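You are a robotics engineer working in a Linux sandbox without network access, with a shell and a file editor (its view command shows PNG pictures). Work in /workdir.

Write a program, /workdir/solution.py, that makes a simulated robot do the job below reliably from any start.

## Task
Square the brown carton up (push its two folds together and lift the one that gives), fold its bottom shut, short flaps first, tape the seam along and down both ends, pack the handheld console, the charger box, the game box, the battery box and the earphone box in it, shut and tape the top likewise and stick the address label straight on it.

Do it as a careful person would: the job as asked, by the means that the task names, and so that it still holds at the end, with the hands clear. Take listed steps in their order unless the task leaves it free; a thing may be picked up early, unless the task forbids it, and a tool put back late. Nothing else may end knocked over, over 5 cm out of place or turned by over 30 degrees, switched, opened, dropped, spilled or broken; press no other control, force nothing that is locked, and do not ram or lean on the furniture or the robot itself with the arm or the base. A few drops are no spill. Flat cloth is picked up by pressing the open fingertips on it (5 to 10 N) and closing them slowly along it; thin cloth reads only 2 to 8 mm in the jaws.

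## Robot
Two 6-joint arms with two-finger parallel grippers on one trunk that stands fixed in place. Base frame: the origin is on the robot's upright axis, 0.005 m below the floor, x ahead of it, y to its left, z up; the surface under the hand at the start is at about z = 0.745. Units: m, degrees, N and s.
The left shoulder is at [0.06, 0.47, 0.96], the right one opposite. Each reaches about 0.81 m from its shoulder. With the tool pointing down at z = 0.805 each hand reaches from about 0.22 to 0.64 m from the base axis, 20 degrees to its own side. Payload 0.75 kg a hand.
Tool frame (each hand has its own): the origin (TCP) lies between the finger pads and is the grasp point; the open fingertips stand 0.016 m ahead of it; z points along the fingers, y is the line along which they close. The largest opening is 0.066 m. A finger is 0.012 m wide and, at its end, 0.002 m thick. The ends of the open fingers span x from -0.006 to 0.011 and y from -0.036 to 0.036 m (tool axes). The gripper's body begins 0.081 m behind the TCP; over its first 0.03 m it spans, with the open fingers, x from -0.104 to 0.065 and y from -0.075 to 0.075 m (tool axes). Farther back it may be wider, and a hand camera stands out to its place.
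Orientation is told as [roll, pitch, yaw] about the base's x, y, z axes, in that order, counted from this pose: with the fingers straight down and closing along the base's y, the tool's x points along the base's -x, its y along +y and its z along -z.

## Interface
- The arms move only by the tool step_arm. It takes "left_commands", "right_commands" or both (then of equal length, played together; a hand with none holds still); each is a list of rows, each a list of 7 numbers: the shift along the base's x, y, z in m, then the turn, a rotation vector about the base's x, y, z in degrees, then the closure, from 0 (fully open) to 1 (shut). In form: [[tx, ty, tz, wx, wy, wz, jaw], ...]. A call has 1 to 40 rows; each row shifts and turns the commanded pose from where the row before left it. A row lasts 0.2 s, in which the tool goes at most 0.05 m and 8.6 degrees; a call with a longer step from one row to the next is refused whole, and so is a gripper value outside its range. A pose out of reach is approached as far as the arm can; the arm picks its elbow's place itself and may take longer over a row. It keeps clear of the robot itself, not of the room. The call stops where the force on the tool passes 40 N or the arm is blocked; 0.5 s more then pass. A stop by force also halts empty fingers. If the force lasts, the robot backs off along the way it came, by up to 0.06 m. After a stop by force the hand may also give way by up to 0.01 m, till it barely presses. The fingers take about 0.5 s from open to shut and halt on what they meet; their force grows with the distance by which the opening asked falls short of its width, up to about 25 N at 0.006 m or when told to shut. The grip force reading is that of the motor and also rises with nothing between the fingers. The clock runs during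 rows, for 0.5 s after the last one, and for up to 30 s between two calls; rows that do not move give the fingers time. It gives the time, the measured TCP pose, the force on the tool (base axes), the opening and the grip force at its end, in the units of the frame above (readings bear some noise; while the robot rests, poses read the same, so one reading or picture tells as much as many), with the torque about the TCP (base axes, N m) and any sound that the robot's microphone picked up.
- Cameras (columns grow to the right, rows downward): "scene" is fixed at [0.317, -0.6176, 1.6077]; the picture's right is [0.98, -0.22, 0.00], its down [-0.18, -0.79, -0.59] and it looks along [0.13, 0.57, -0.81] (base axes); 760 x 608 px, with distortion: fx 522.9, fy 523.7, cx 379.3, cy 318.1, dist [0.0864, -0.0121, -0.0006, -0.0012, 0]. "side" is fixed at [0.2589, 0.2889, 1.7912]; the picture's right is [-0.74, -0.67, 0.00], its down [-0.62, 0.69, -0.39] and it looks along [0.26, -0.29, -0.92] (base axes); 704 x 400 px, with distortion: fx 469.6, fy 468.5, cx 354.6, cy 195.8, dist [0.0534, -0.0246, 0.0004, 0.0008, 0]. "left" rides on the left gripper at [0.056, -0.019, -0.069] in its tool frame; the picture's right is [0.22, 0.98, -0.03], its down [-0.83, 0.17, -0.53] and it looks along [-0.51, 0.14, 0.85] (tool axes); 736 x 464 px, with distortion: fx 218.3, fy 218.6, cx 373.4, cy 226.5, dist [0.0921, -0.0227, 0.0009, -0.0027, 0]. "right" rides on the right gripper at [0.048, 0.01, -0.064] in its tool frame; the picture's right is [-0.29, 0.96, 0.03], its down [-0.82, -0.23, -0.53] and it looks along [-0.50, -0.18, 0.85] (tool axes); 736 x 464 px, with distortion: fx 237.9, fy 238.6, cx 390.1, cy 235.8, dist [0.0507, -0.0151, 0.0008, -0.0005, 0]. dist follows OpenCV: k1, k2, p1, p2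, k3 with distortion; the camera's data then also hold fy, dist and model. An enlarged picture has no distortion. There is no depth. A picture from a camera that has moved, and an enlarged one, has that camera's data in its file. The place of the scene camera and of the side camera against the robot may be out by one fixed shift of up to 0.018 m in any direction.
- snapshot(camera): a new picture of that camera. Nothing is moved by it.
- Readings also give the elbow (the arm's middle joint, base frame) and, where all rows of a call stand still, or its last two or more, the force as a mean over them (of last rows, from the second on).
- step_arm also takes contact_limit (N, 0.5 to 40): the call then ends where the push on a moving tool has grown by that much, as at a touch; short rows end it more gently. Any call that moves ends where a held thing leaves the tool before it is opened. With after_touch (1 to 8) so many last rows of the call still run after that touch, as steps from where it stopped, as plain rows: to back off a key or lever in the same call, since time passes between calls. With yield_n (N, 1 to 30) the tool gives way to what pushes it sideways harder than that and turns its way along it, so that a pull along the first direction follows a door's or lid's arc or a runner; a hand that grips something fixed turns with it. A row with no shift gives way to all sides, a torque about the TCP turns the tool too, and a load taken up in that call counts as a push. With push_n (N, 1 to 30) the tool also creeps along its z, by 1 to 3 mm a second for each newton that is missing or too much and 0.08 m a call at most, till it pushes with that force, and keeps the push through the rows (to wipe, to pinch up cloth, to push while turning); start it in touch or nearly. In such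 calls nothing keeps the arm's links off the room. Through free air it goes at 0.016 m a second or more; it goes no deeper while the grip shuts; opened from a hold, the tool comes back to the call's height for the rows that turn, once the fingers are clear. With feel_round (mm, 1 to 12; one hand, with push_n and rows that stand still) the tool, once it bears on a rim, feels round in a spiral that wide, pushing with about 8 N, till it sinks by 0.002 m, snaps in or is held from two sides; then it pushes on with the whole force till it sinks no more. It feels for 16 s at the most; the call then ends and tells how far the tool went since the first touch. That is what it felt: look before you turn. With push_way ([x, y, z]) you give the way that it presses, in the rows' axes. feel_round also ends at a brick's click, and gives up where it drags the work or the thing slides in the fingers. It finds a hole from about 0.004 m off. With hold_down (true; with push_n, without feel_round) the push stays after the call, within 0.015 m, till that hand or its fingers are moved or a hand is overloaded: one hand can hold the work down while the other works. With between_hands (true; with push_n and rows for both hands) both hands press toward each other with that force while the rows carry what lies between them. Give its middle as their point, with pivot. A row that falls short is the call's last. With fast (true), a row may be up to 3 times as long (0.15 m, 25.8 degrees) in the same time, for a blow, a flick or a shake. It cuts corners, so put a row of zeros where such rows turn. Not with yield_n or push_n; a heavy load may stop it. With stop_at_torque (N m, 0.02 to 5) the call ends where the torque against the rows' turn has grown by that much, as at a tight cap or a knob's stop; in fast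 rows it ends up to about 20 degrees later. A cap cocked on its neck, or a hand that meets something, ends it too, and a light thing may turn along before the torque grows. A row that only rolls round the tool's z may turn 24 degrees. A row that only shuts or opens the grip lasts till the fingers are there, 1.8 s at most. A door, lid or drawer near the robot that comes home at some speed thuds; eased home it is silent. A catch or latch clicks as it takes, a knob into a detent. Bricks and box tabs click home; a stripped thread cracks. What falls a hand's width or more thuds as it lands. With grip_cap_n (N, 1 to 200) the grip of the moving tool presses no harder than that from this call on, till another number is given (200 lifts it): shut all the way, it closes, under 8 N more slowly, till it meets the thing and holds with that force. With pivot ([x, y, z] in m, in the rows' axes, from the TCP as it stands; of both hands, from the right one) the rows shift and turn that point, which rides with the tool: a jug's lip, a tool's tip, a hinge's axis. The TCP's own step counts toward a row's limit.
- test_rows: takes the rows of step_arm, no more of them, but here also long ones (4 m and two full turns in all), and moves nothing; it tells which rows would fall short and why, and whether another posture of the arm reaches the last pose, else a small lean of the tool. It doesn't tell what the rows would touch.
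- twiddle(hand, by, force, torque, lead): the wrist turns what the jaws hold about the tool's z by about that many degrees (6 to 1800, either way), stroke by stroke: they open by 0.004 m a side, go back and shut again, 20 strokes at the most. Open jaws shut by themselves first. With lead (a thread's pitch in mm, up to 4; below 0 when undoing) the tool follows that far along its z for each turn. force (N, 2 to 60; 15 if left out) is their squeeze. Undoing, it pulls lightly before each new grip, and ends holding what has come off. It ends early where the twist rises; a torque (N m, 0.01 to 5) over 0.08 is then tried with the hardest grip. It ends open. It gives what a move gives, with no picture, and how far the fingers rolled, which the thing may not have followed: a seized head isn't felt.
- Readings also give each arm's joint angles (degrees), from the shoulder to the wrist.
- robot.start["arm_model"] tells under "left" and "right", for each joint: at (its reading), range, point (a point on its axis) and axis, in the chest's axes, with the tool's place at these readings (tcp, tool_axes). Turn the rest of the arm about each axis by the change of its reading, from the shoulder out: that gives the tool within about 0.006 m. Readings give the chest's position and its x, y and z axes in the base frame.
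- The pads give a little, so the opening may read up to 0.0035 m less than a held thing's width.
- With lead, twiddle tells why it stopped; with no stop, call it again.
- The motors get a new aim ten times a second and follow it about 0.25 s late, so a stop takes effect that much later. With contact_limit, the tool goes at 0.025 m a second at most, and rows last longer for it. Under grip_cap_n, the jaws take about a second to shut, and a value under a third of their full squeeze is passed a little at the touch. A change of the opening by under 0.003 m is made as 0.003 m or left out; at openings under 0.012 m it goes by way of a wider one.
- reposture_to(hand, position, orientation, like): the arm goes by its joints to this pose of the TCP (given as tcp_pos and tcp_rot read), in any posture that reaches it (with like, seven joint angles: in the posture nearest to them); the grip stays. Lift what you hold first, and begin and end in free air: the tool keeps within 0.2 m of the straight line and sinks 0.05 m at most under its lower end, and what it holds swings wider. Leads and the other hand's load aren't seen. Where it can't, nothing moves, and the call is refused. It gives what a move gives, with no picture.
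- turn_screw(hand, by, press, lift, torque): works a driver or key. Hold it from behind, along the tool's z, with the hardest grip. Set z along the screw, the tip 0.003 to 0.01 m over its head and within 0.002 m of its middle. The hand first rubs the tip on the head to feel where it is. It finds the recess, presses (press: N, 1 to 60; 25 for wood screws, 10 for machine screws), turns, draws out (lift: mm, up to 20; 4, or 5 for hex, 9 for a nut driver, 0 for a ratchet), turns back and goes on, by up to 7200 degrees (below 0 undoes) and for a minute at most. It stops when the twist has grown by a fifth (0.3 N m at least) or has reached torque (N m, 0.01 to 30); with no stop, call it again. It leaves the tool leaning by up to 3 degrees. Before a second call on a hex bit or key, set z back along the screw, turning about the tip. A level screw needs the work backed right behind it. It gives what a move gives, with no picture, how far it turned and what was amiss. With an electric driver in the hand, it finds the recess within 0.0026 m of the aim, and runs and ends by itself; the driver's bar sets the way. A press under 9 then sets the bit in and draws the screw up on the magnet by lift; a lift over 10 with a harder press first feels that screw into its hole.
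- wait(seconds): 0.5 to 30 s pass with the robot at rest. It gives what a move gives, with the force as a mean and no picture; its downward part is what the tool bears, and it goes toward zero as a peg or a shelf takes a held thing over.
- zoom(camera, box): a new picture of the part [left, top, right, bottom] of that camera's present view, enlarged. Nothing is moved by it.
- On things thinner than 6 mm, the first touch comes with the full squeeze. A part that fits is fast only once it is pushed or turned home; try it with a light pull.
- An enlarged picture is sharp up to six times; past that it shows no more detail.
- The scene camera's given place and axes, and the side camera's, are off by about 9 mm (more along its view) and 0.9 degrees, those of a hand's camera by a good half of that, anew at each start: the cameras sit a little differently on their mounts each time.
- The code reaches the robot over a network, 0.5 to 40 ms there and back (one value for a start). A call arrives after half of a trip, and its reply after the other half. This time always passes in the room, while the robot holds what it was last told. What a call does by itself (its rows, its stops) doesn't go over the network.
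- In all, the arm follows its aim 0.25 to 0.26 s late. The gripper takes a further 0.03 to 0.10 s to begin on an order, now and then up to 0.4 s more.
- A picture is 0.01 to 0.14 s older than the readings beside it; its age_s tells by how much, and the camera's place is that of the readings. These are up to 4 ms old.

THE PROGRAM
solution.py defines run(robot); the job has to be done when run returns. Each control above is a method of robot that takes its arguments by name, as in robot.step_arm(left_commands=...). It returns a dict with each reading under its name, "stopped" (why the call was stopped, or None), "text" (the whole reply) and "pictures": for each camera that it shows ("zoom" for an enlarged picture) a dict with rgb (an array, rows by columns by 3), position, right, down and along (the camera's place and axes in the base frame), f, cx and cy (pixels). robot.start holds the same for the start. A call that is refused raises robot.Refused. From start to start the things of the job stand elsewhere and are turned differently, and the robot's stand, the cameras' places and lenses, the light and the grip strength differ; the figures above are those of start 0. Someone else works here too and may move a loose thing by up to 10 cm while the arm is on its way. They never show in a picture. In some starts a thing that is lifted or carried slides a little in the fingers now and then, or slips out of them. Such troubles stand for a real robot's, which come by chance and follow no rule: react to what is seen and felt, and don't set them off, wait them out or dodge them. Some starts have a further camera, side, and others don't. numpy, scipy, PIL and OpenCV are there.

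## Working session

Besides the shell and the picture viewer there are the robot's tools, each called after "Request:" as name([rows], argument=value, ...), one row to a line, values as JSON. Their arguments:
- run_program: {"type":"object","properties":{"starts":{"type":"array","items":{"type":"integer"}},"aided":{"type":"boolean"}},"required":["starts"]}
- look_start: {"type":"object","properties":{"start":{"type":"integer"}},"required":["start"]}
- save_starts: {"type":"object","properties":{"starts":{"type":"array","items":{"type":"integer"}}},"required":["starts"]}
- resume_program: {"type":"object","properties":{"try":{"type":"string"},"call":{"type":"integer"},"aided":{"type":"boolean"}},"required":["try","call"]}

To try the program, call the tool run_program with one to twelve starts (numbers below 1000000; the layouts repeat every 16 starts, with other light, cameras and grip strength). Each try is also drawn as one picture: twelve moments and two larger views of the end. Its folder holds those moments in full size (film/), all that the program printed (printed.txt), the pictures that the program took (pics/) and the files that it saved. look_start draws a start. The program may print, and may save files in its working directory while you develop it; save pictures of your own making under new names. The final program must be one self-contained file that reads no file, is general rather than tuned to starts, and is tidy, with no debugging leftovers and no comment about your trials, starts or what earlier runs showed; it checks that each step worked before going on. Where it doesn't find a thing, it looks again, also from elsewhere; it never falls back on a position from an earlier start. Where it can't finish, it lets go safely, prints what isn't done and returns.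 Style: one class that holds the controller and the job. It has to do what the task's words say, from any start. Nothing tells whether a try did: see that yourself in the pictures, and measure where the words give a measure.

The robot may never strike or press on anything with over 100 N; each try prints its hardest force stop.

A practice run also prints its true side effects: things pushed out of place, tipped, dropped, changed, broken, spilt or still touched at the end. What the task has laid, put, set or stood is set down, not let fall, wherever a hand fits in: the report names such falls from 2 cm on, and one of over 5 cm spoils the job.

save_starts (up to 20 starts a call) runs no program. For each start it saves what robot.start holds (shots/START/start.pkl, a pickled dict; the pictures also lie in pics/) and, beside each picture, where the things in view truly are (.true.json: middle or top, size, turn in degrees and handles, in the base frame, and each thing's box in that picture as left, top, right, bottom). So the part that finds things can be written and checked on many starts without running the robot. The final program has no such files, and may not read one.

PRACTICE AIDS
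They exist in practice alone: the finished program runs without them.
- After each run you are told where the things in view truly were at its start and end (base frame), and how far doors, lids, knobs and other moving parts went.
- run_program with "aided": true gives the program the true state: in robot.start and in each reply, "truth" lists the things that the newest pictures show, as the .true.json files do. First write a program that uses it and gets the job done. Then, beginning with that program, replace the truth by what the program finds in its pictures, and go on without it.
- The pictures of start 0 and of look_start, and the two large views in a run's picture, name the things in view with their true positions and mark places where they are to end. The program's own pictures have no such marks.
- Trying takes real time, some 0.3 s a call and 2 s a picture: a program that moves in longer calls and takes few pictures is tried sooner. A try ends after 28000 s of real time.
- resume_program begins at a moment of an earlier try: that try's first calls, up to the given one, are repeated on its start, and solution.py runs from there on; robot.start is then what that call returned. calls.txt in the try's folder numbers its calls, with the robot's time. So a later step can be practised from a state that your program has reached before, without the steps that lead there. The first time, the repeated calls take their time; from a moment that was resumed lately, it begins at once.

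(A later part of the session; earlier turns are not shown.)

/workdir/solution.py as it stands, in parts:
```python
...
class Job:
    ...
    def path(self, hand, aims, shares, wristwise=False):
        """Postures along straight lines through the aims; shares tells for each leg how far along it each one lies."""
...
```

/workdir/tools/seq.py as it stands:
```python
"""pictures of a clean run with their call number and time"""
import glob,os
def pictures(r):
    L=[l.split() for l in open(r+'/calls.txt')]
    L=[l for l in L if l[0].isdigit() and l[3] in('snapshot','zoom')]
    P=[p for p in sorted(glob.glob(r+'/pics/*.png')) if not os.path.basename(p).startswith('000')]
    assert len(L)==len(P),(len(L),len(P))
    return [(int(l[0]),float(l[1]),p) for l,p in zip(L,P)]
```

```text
truly, at the start (base frame, m): brown carton middle [0.469, 0.156, 0.74], turned -95.0 degrees; handheld console middle [0.311, 0.454, 0.756], turned 94.0 degrees; brown carton inside top [0.425, 0.16, 0.817], turned -95.0 degrees; charger box middle [0.391, 0.411, 0.763], turned -95.0 degrees; game box middle [0.378, 0.539, 0.755], turned -41.0 degrees; battery box middle [0.486, 0.427, 0.756], turned 58.0 degrees; earphone box middle [0.504, 0.542, 0.759], turned -32.0 degrees; address label middle [0.461, -0.352, 0.821], turned -83.0 degrees; brown carton back bottom flap middle [0.368, 0.015, 0.749], turned to 0.0 degrees (shut 90.0, open 0.0); brown carton right bottom flap middle [0.368, -0.021, 0.743], turned to -0.0 degrees (shut 90.0, open 0.0); brown carton back wall middle [0.456, 0.007, 0.749], turned to 178.0 degrees (shut 90.0, open 0.0); brown carton front bottom flap middle [0.381, 0.164, 0.74], turned to 0.0 degrees (shut 90.0, open 0.0); brown carton right wall middle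 [0.453, -0.028, 0.743], turned to 2.0 degrees (shut 90.0, open 0.0); brown carton left bottom flap middle [0.388, 0.199, 0.746], turned to 0.0 degrees (shut 90.0, open 0.0); brown carton left wall middle [0.472, 0.191, 0.746], turned to 2.0 degrees (shut 90.0, open 0.0); black job board middle [0.413, 0.492, 0.742], turned -84.0 degrees
truly, at the end (base frame, m): brown carton middle [0.512, 0.039, 0.791], turned -67.0 degrees; handheld console middle [0.411, 0.071, 0.755], turned -158.0 degrees; brown carton inside top [0.441, 0.009, 0.746], turned -67.0 degrees; charger box middle [0.411, -0.009, 0.759], turned -158.0 degrees; game box middle [0.496, -0.044, 0.755], turned 19.0 degrees; battery box middle [0.477, 0.023, 0.752], turned 22.0 degrees; earphone box middle [0.475, 0.022, 0.775], turned 22.0 degrees; address label middle [0.415, -0.002, 0.843], turned -157.0 degrees; brown carton left top flap middle [0.413, 0.077, 0.837], turned to 89.9 degrees (shut 90.0, open 0.0); brown carton left wall middle [0.397, 0.112, 0.791], turned to 89.5 degrees (shut 90.0, open 0.0); brown carton back top flap middle [0.405, -0.007, 0.841], turned to 90.3 degrees (shut 90.0, open 0.0); brown carton front top flap middle [0.476, 0.024, 0.841], turned to 90.2 degrees (shut 90.0, open 0.0); brown carton back wall middle [0.37, -0.022, 0.791], turned to 90.5 degrees (shut 90.0, open 0.0); brown carton left bottom flap middle [0.413, 0.077, 0.744], turned to 89.7 degrees (shut 90.0, open 0.0); brown carton right top flap middle [0.469, -0.059, 0.837], turned to 89.9 degrees (shut 90.0, open 0.0); brown carton back bottom flap middle [0.405, -0.007, 0.74], turned to 90.0 degrees (shut 90.0, open 0.0)
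truly, parts that move: brown carton back bottom flap turns from 90 (shut) to 0 (open) degrees: 0 at the start, -2.5 to 90.3 on the way, 90 at the end; brown carton right bottom flap turns from 90 (shut) to 0 (open) degrees: -0 at the start, -0 to 140.6 on the way, 89.7 at the end; brown carton back wall turns from 90 (shut) to 0 (open) degrees: 178 at the start, 45 to 178 on the way, 90.5 at the end; brown carton front bottom flap turns from 90 (shut) to 0 (open) degrees: 0 at the start, 0 to 90.3 on the way, 90 at the end; brown carton right wall turns from 90 (shut) to 0 (open) degrees: 2 at the start, 2 to 135 on the way, 89.5 at the end; brown carton left bottom flap turns from 90 (shut) to 0 (open) degrees: 0 at the start, 0 to 141 on the way, 89.7 at the end; brown carton left wall turns from 90 (shut) to 0 (open) degrees: 2 at the start, 2 to 89.6 on the way, 89.5 at the end; brown carton left top flap turns from 90 (shut) to 0 (open) degrees: 0 at the start, 0 to 141.1 on the way, 89.9 at the end
The carton is packed, taped and labelled.

start 480010: the program ran to its end; ended at 1048 s after 584 calls; force stops 0; side effects: none; picture: runs/128_start480010/film.png
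truly, at the start (base frame, m): handheld console middle [0.703, 0.54, 0.754], turned -83.0 degrees; brown carton inside top [0.438, 0.246, 0.815], turned -99.0 degrees; charger box middle [0.607, 0.56, 0.762], turned -162.0 degrees; game box middle [0.619, 0.462, 0.754], turned -46.0 degrees; battery box middle [0.524, 0.571, 0.755], turned 179.0 degrees; earphone box middle [0.496, 0.478, 0.758], turned 45.0 degrees; address label middle [0.409, -0.38, 0.82], turned -86.0 degrees; brown carton right bottom flap middle [0.371, 0.07, 0.741], turned to -0.0 degrees (shut 90.0, open 0.0); brown carton back bottom flap middle [0.372, 0.105, 0.748], turned to 0.0 degrees (shut 90.0, open 0.0); brown carton right wall middle [0.454, 0.057, 0.741], turned to 2.0 degrees (shut 90.0, open 0.0); brown carton back wall middle [0.46, 0.092, 0.748], turned to 178.0 degrees (shut 90.0, open 0.0); brown carton right top flap middle [0.539, 0.044, 0.741], turned to -0.0 degrees (shut 90.0, open 0.0); brown carton back top flap middle [0.548, 0.078, 0.748], turned to 0.0 degrees (shut 90.0, open 0.0); brown carton left bottom flap middle [0.403, 0.287, 0.745], turned to 0.0 degrees (shut 90.0, open 0.0); brown carton front bottom flap middle [0.394, 0.253, 0.738], turned to 0.0 degrees (shut 90.0, open 0.0); brown carton left wall middle [0.487, 0.275, 0.745], turned to 2.0 degrees (shut 90.0, open 0.0)
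truly, at the end (base frame, m): brown carton middle [0.511, 0.041, 0.789], turned -68.0 degrees; handheld console middle [0.411, 0.083, 0.754], turned 20.0 degrees; brown carton inside top [0.44, 0.012, 0.744], turned -68.0 degrees; charger box middle [0.41, -0.006, 0.758], turned -159.0 degrees; game box middle [0.493, -0.044, 0.753], turned 21.0 degrees; battery box middle [0.477, 0.025, 0.75], turned -158.0 degrees; earphone box middle [0.479, 0.024, 0.774], turned 111.0 degrees; address label middle [0.416, -0.002, 0.842], turned -158.0 degrees; brown carton left top flap middle [0.413, 0.079, 0.836], turned to 89.9 degrees (shut 90.0, open 0.0); brown carton left wall middle [0.398, 0.114, 0.789], turned to 89.1 degrees (shut 90.0, open 0.0); brown carton back top flap middle [0.405, -0.005, 0.84], turned to 90.3 degrees (shut 90.0, open 0.0); brown carton front top flap middle [0.476, 0.026, 0.84], turned to 90.2 degrees (shut 90.0, open 0.0); brown carton back wall middle [0.37, -0.019, 0.789], turned to 90.9 degrees (shut 90.0, open 0.0); brown carton left bottom flap middle [0.413, 0.079, 0.742], turned to 89.7 degrees (shut 90.0, open 0.0); brown carton right top flap middle [0.468, -0.058, 0.836], turned to 89.9 degrees (shut 90.0, open 0.0); brown carton back bottom flap middle [0.405, -0.005, 0.738], turned to 90.0 degrees (shut 90.0, open 0.0)
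truly, parts that move: brown carton right bottom flap turns from 90 (shut) to 0 (open) degrees: -0 at the start, -0 to 140.7 on the way, 89.7 at the end; brown carton back bottom flap turns from 90 (shut) to 0 (open) degrees: 0 at the start, -3 to 90.3 on the way, 90 at the end; brown carton right wall turns from 90 (shut) to 0 (open) degrees: 2 at the start, 2 to 135 on the way, 89.1 at the end; brown carton back wall turns from 90 (shut) to 0 (open) degrees: 178 at the start, 45 to 178 on the way, 90.9 at the end; brown carton right top flap turns from 90 (shut) to 0 (open) degrees: -0 at the start, -0 to 141.4 on the way, 89.9 at the end; brown carton back top flap turns from 90 (shut) to 0 (open) degrees: 0 at the start, -105.1 to 90.3 on the way, 90.3 at the end; brown carton left bottom flap turns from 90 (shut) to 0 (open) degrees: 0 at the start, 0 to 140.9 on the way, 89.7 at the end; brown carton front bottom flap turns from 90 (shut) to 0 (open) degrees: 0 at the start, 0 to 90.3 on the way, 90 at the end
The carton is packed, taped and labelled.

start 480011: the program ran to its end; ended at 983 s after 553 calls; force stops 0; side effects: none; picture: runs/128_start480011/film.png
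truly, at the start (base frame, m): brown carton middle [0.381, 0.1, 0.736], turned -90.0 degrees; handheld console middle [0.709, 0.311, 0.752], turned -112.0 degrees; brown carton inside top [0.336, 0.1, 0.813], turned -90.0 degrees; charger box middle [0.627, 0.412, 0.758], turned 138.0 degrees; game box middle [0.57, 0.315, 0.751], turned 171.0 degrees; battery box middle [0.541, 0.457, 0.752], turned 17.0 degrees; earphone box middle [0.489, 0.376, 0.755], turned -109.0 degrees; address label middle [0.339, -0.36, 0.818], turned -92.0 degrees; brown carton back bottom flap middle [0.291, -0.05, 0.745], turned to 0.0 degrees (shut 90.0, open 0.0); brown carton front bottom flap middle [0.292, 0.1, 0.736], turned to 0.0 degrees (shut 90.0, open 0.0); brown carton back wall middle [0.38, -0.05, 0.745], turned to 178.0 degrees (shut 90.0, open 0.0); brown carton right bottom flap middle [0.295, -0.085, 0.739], turned to -0.0 degrees (shut 90.0, open 0.0); brown carton left bottom flap middle [0.296, 0.135, 0.743], turned to 0.0 degrees (shut 90.0, open 0.0); brown carton right wall middle [0.379, -0.085, 0.739], turned to 2.0 degrees (shut 90.0, open 0.0); brown carton left wall middle [0.381, 0.135, 0.743], turned to 2.0 degrees (shut 90.0, open 0.0); brown carton back top flap middle [0.469, -0.051, 0.745], turned to 0.0 degrees (shut 90.0, open 0.0)
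truly, at the end (base frame, m): brown carton middle [0.514, 0.035, 0.787], turned -68.0 degrees; handheld console middle [0.418, 0.071, 0.751], turned -159.0 degrees; brown carton inside top [0.443, 0.006, 0.742], turned -68.0 degrees; charger box middle [0.417, -0.014, 0.754], turned -157.0 degrees; game box middle [0.498, -0.046, 0.75], turned -160.0 degrees; battery box middle [0.479, 0.023, 0.747], turned 23.0 degrees; earphone box middle [0.482, 0.02, 0.769], turned -67.0 degrees; address label middle [0.419, -0.003, 0.839], turned -157.0 degrees; brown carton left top flap middle [0.415, 0.074, 0.834], turned to 90.0 degrees (shut 90.0, open 0.0); brown carton left wall middle [0.4, 0.109, 0.787], turned to 89.5 degrees (shut 90.0, open 0.0); brown carton back top flap middle [0.408, -0.01, 0.837], turned to 90.3 degrees (shut 90.0, open 0.0); brown carton front top flap middle [0.479, 0.021, 0.837], turned to 90.2 degrees (shut 90.0, open 0.0); brown carton back wall middle [0.372, -0.024, 0.787], turned to 90.5 degrees (shut 90.0, open 0.0); brown carton left bottom flap middle [0.415, 0.074, 0.74], turned to 89.7 degrees (shut 90.0, open 0.0); brown carton right top flap middle [0.471, -0.063, 0.834], turned to 90.0 degrees (shut 90.0, open 0.0); brown carton back bottom flap middle [0.408, -0.01, 0.736], turned to 90.0 degrees (shut 90.0, open 0.0)
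truly, parts that move: brown carton back bottom flap turns from 90 (shut) to 0 (open) degrees: 0 at the start, -2.8 to 90.3 on the way, 90 at the end; brown carton front bottom flap turns from 90 (shut) to 0 (open) degrees: 0 at the start, 0 to 90.3 on the way, 90 at the end; brown carton back wall turns from 90 (shut) to 0 (open) degrees: 178 at the start, 45 to 178 on the way, 90.5 at the end; brown carton right bottom flap turns from 90 (shut) to 0 (open) degrees: -0 at the start, -0 to 140.7 on the way, 89.7 at the end; brown carton left bottom flap turns from 90 (shut) to 0 (open) degrees: 0 at the start, 0 to 141.6 on the way, 89.7 at the end; brown carton right wall turns from 90 (shut) to 0 (open) degrees: 2 at the start, 2 to 135 on the way, 89.5 at the end; brown carton left wall turns from 90 (shut) to 0 (open) degrees: 2 at the start, 2 to 89.8 on the way, 89.5 at the end; brown carton back top flap turns from 90 (shut) to 0 (open) degrees: 0 at the start, -102.7 to 90.3 on the way, 90.3 at the end
The carton is packed, taped and labelled.
```

```bash
cd /workdir && cat tools/tapes.py && R=(runs/128_*) && python3 tools/tapes.py tmp/t128a.png ${R[@]:0:6} && python3 tools/tapes.py tmp/t128b.png ${R[@]:6:6}
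```

```text
"""montage of the tape checks of clean runs: tapes.py out runs..."""
import sys,os; sys.path.insert(0,'/workdir/tools')
from seq import *
import cv2,numpy as np
rows=[]
for r in sys.argv[2:]:
    P=pictures(r); row=[]
    for i in range(len(P)-2):
        if 'left' in P[i][2] and 'right' in P[i+1][2] and P[i+1][0]==P[i][0]+1 and P[i+2][0]!=P[i][0]+2 and P[i][1]>200:
            row+= [P[i],P[i+1]]
    print(r,[f"{t:.0f}" for c,t,p in row[::2]])
    if len(row)>4:
        pairs=[row[i:i+2] for i in range(0,len(row),2)]
        gaps=np.diff([p[0][1] for p in pairs]); k=int(np.argmax(gaps)); row=pairs[k]+pairs[-1]
    ims=[]
    for c,t,p in row:
        im=cv2.imread(p)[0:330,120:620].copy(); cv2.putText(im,f"{r[-4:]} {t:.0f}s",(4,16),0,0.55,(0,255,255),1); ims.append(im)
    while len(ims)<4: ims.append(np.zeros((330,500,3),np.uint8))
    rows.append(np.hstack(ims))
cv2.imwrite(sys.argv[1],np.vstack(rows))
runs/128_start480000 ['387', '888']
runs/128_start480001 ['367', '914']
runs/128_start480002 ['397', '895']
runs/128_start480003 ['406', '897']
runs/128_start480005 ['371', '870']
runs/128_start480006 ['367', '827']
runs/128_start480008 ['372', '834']
runs/128_start480009 ['373', '860']
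runs/128_start480010 ['401', '907']
runs/128_start480011 ['395', '868']
runs/128_start480012 ['381', '869']
runs/128_start480015 ['369', '825']
```

View /workdir/tmp/t128a.png

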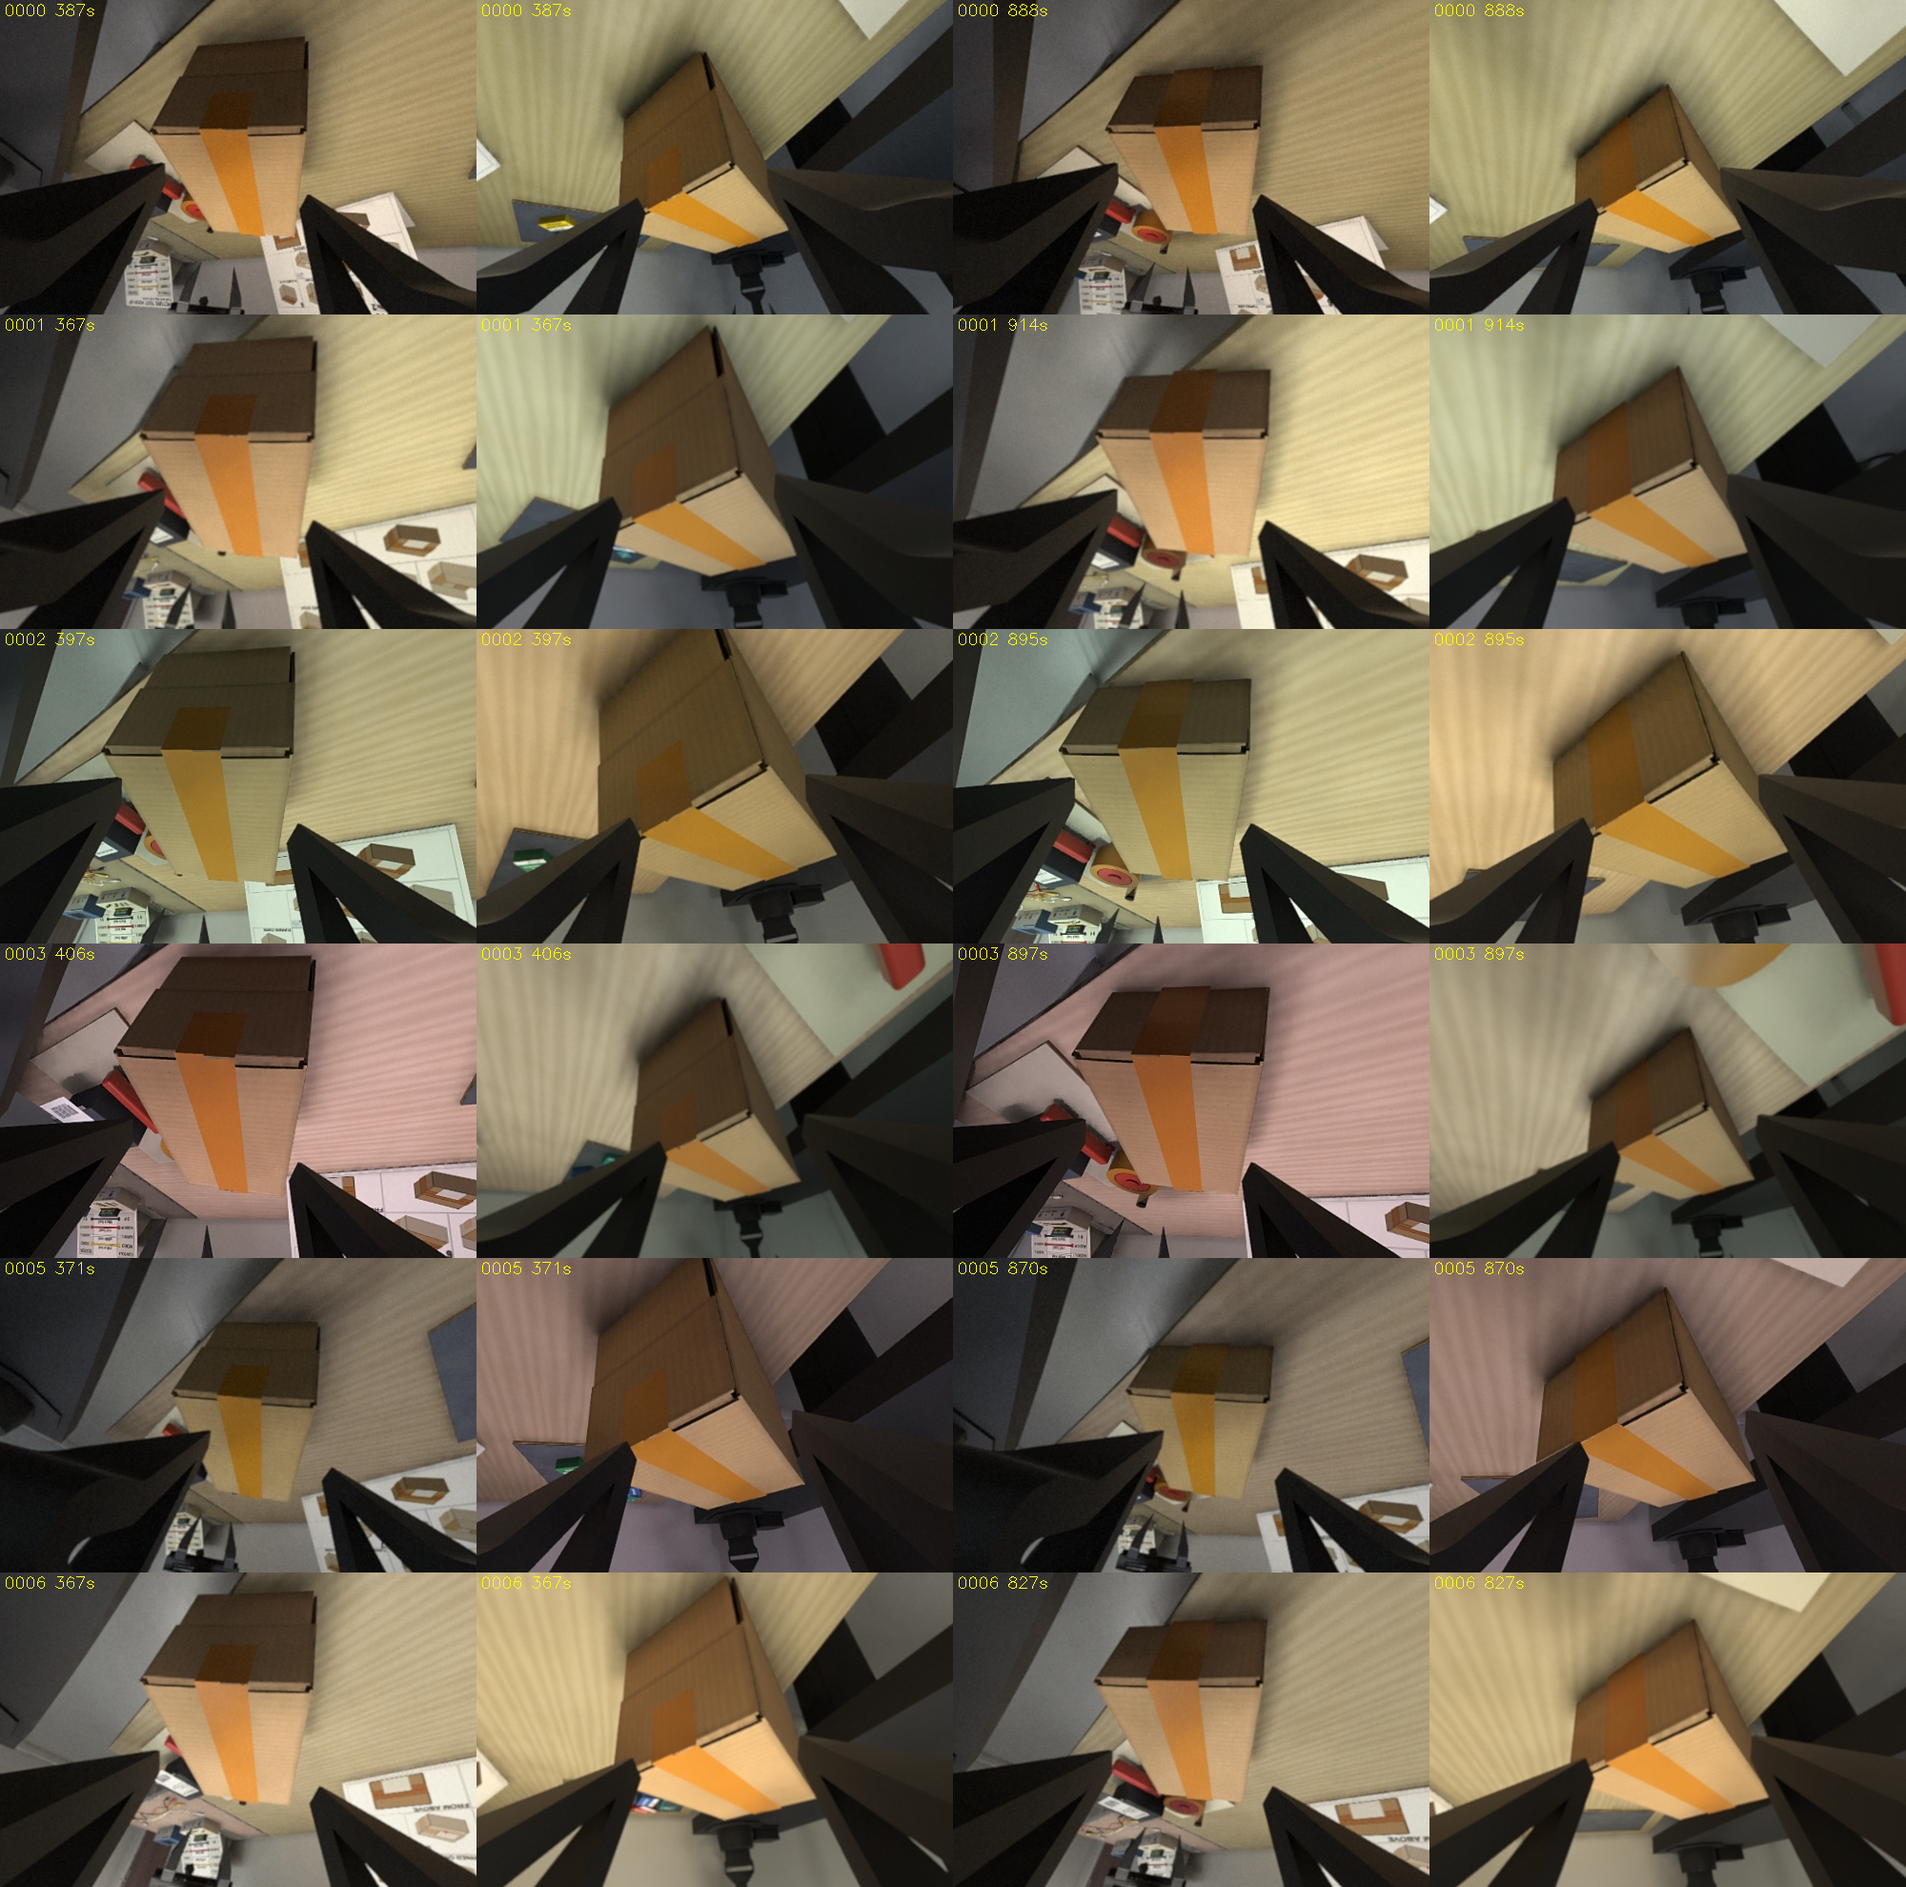

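View /workdir/tmp/t128b.png

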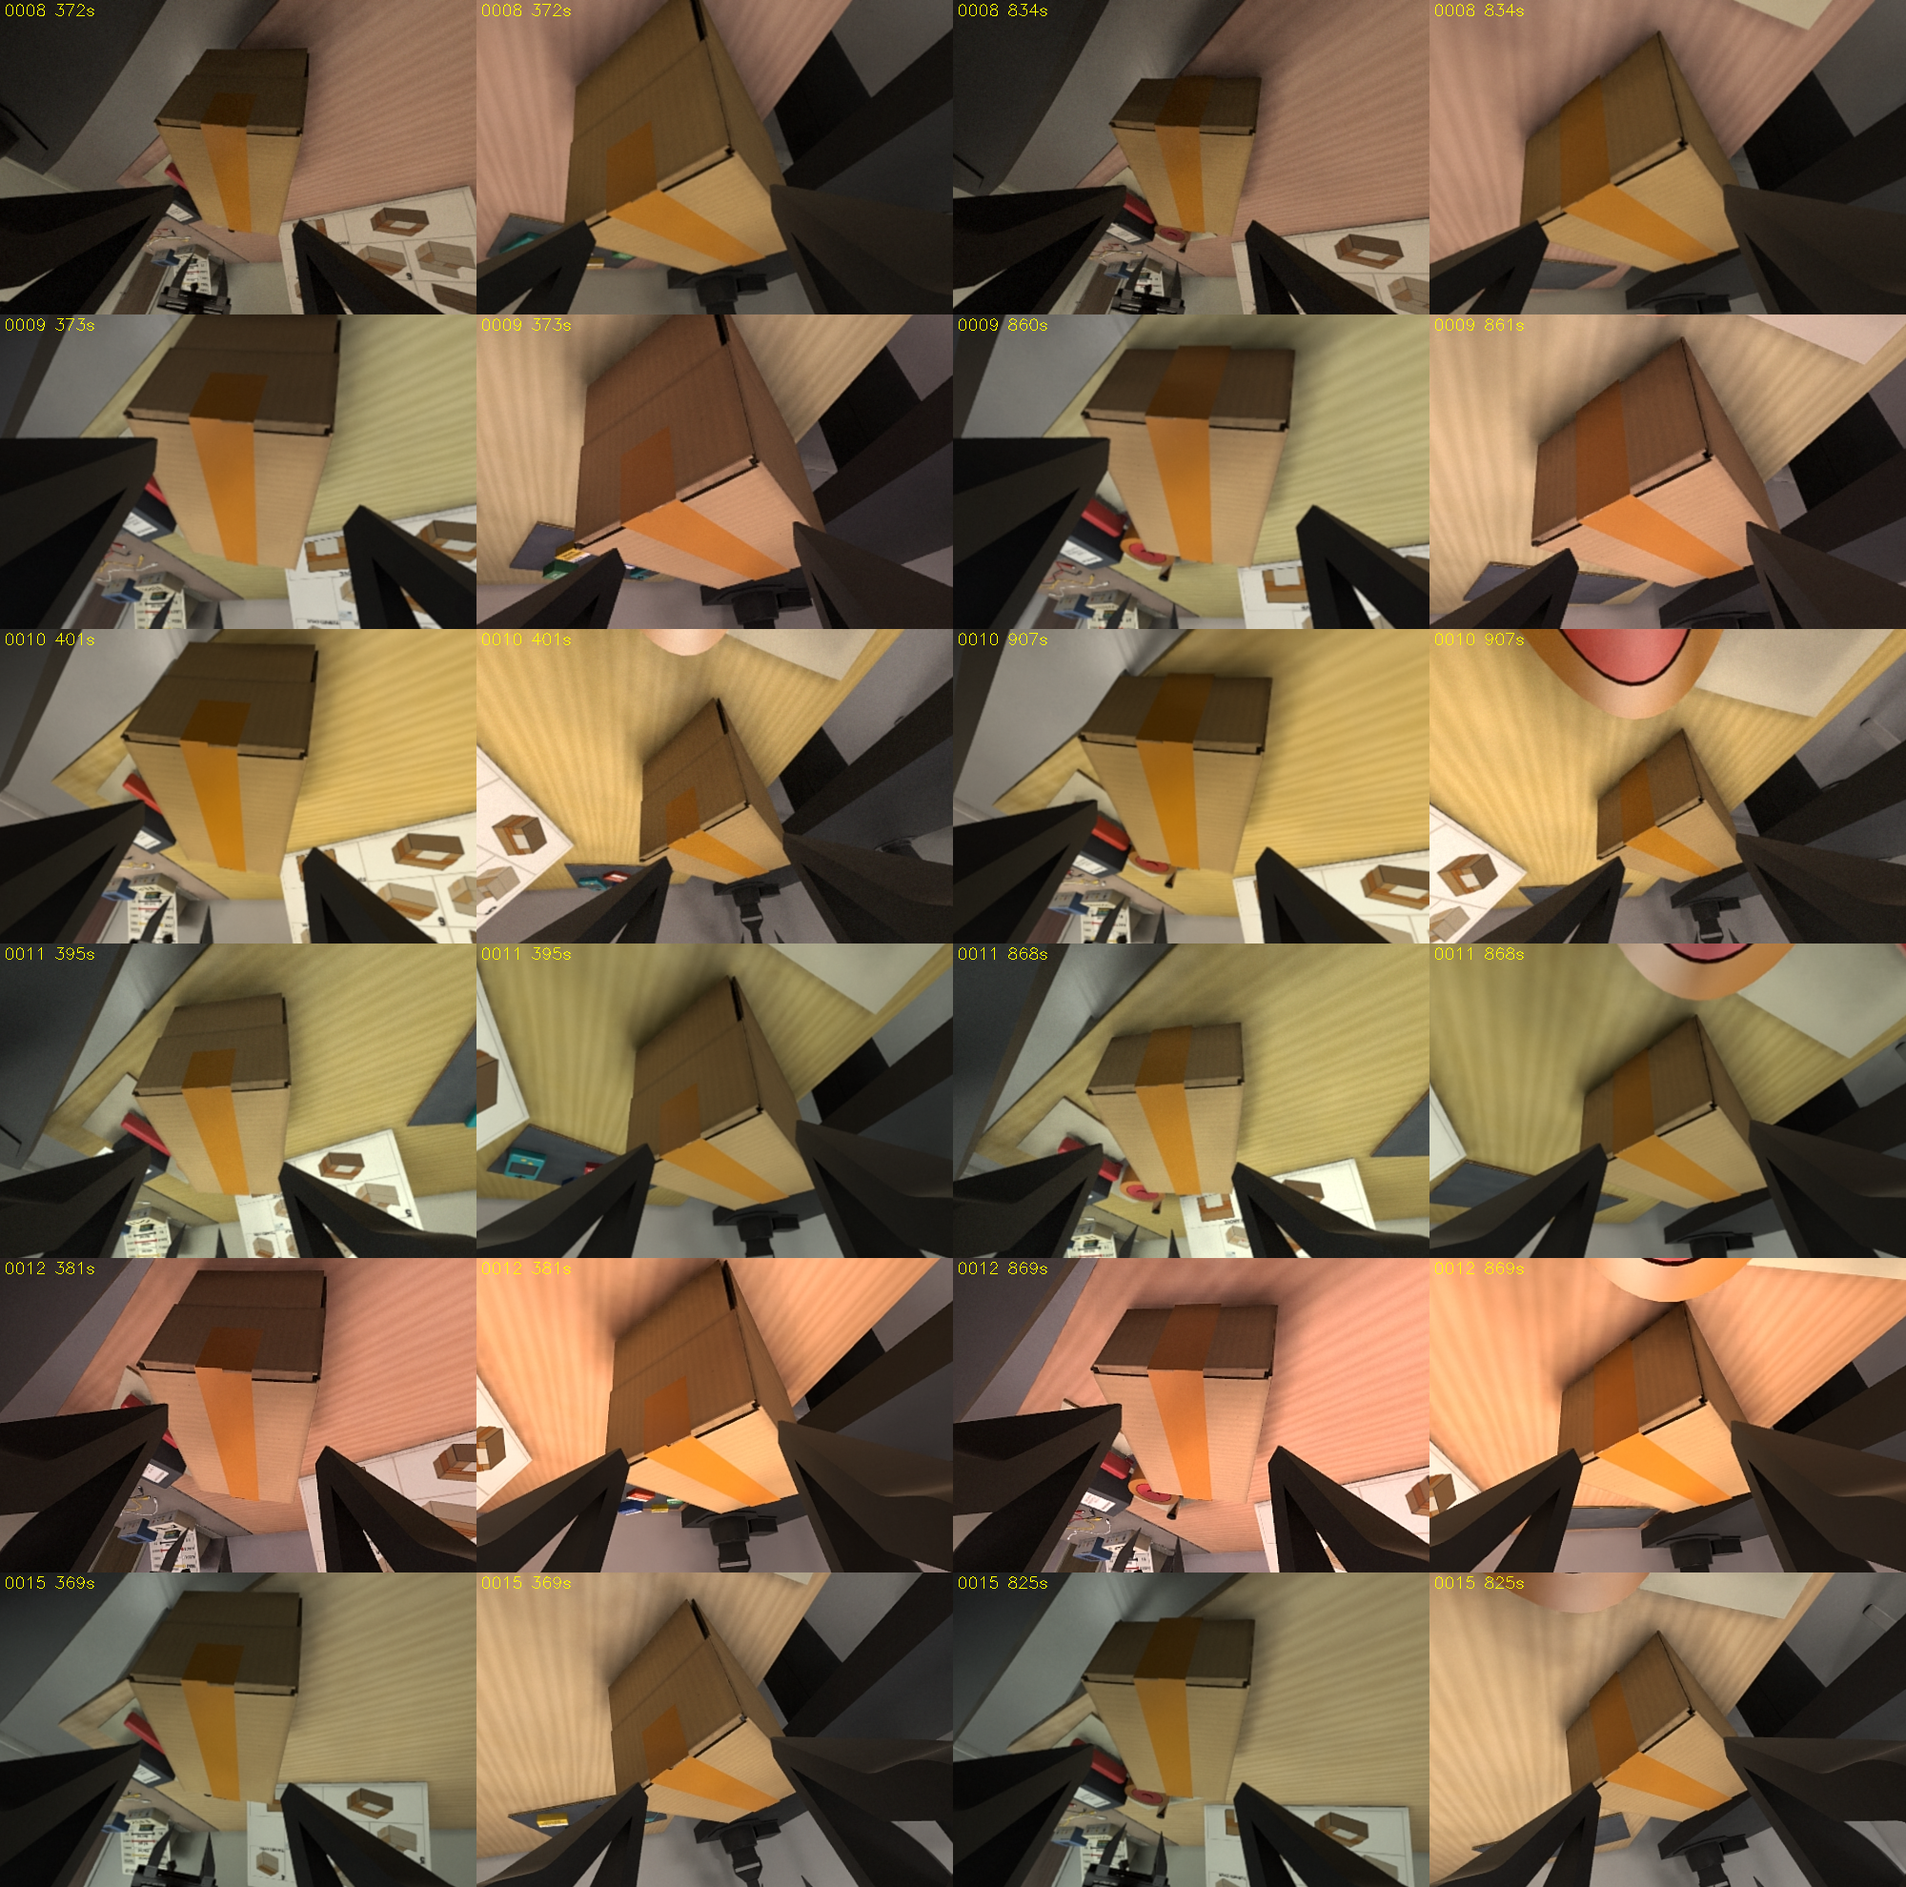

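```bash
cd /workdir
ls runs/128_start480001; sed -n 1,4p runs/128_start480001/calls.txt | cut -c1-200; for d in runs/128_*; do echo "$d: $(grep -ciE 'stopp|left the tool|reach' $d/calls.txt)"; grep -iE 'stopp|left the tool|reach' $d/calls.txt | cut -c1-200; done; ls runs/128_start480001/film; cat tools/seq.py
```

```text
calls.txt
film
film.png
pics
printed.txt
solution.py
1 2.5 s step_arm
2 5.0 s step_arm
3 5.0 s snapshot
4 5.0 s snapshot
runs/128_start480000: 0
runs/128_start480001: 0
runs/128_start480002: 0
runs/128_start480003: 0
runs/128_start480005: 0
runs/128_start480006: 0
runs/128_start480008: 0
runs/128_start480009: 0
runs/128_start480010: 0
runs/128_start480011: 0
runs/128_start480012: 0
runs/128_start480015: 0
00_0s.png
01_37s.png
02_88s.png
03_113s.png
04_162s.png
05_231s.png
06_337s.png
07_470s.png
08_646s.png
09_762s.png
10_898s.png
11_1027s.png
"""pictures of a clean run with their call number and time"""
import glob,os
def pictures(r):
    L=[l.split() for l in open(r+'/calls.txt')]
    L=[l for l in L if l[0].isdigit() and l[3] in('snapshot','zoom')]
    P=[p for p in sorted(glob.glob(r+'/pics/*.png')) if not os.path.basename(p).startswith('000')]
    assert len(L)==len(P),(len(L),len(P))
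    return [(int(l[0]),float(l[1]),p) for l,p in zip(L,P)]
```

```bash
cd /workdir && cmp solution.py tmp/solution_128.py && cat > tools/labels.py <<'E'
"""montage of the last left-hand picture (label check) of clean runs"""
import sys; sys.path.insert(0,'/workdir/tools')
from seq import *
import cv2,numpy as np
ims=[]
for r in sys.argv[2:]:
    c,t,p=[x for x in pictures(r) if 'left' in x[2]][-1]
    im=cv2.imread(p)[70:370,170:570].copy(); cv2.putText(im,f"{r[-4:]} {t:.0f}s",(4,16),0,0.55,(0,255,255),1); ims.append(im)
while len(ims)%4: ims.append(0*ims[0])
cv2.imwrite(sys.argv[1],np.vstack([np.hstack(ims[i:i+4]) for i in range(0,len(ims),4)]))
E
python3 tools/labels.py tmp/l128.png runs/128_*
```

```text
(no output)
```

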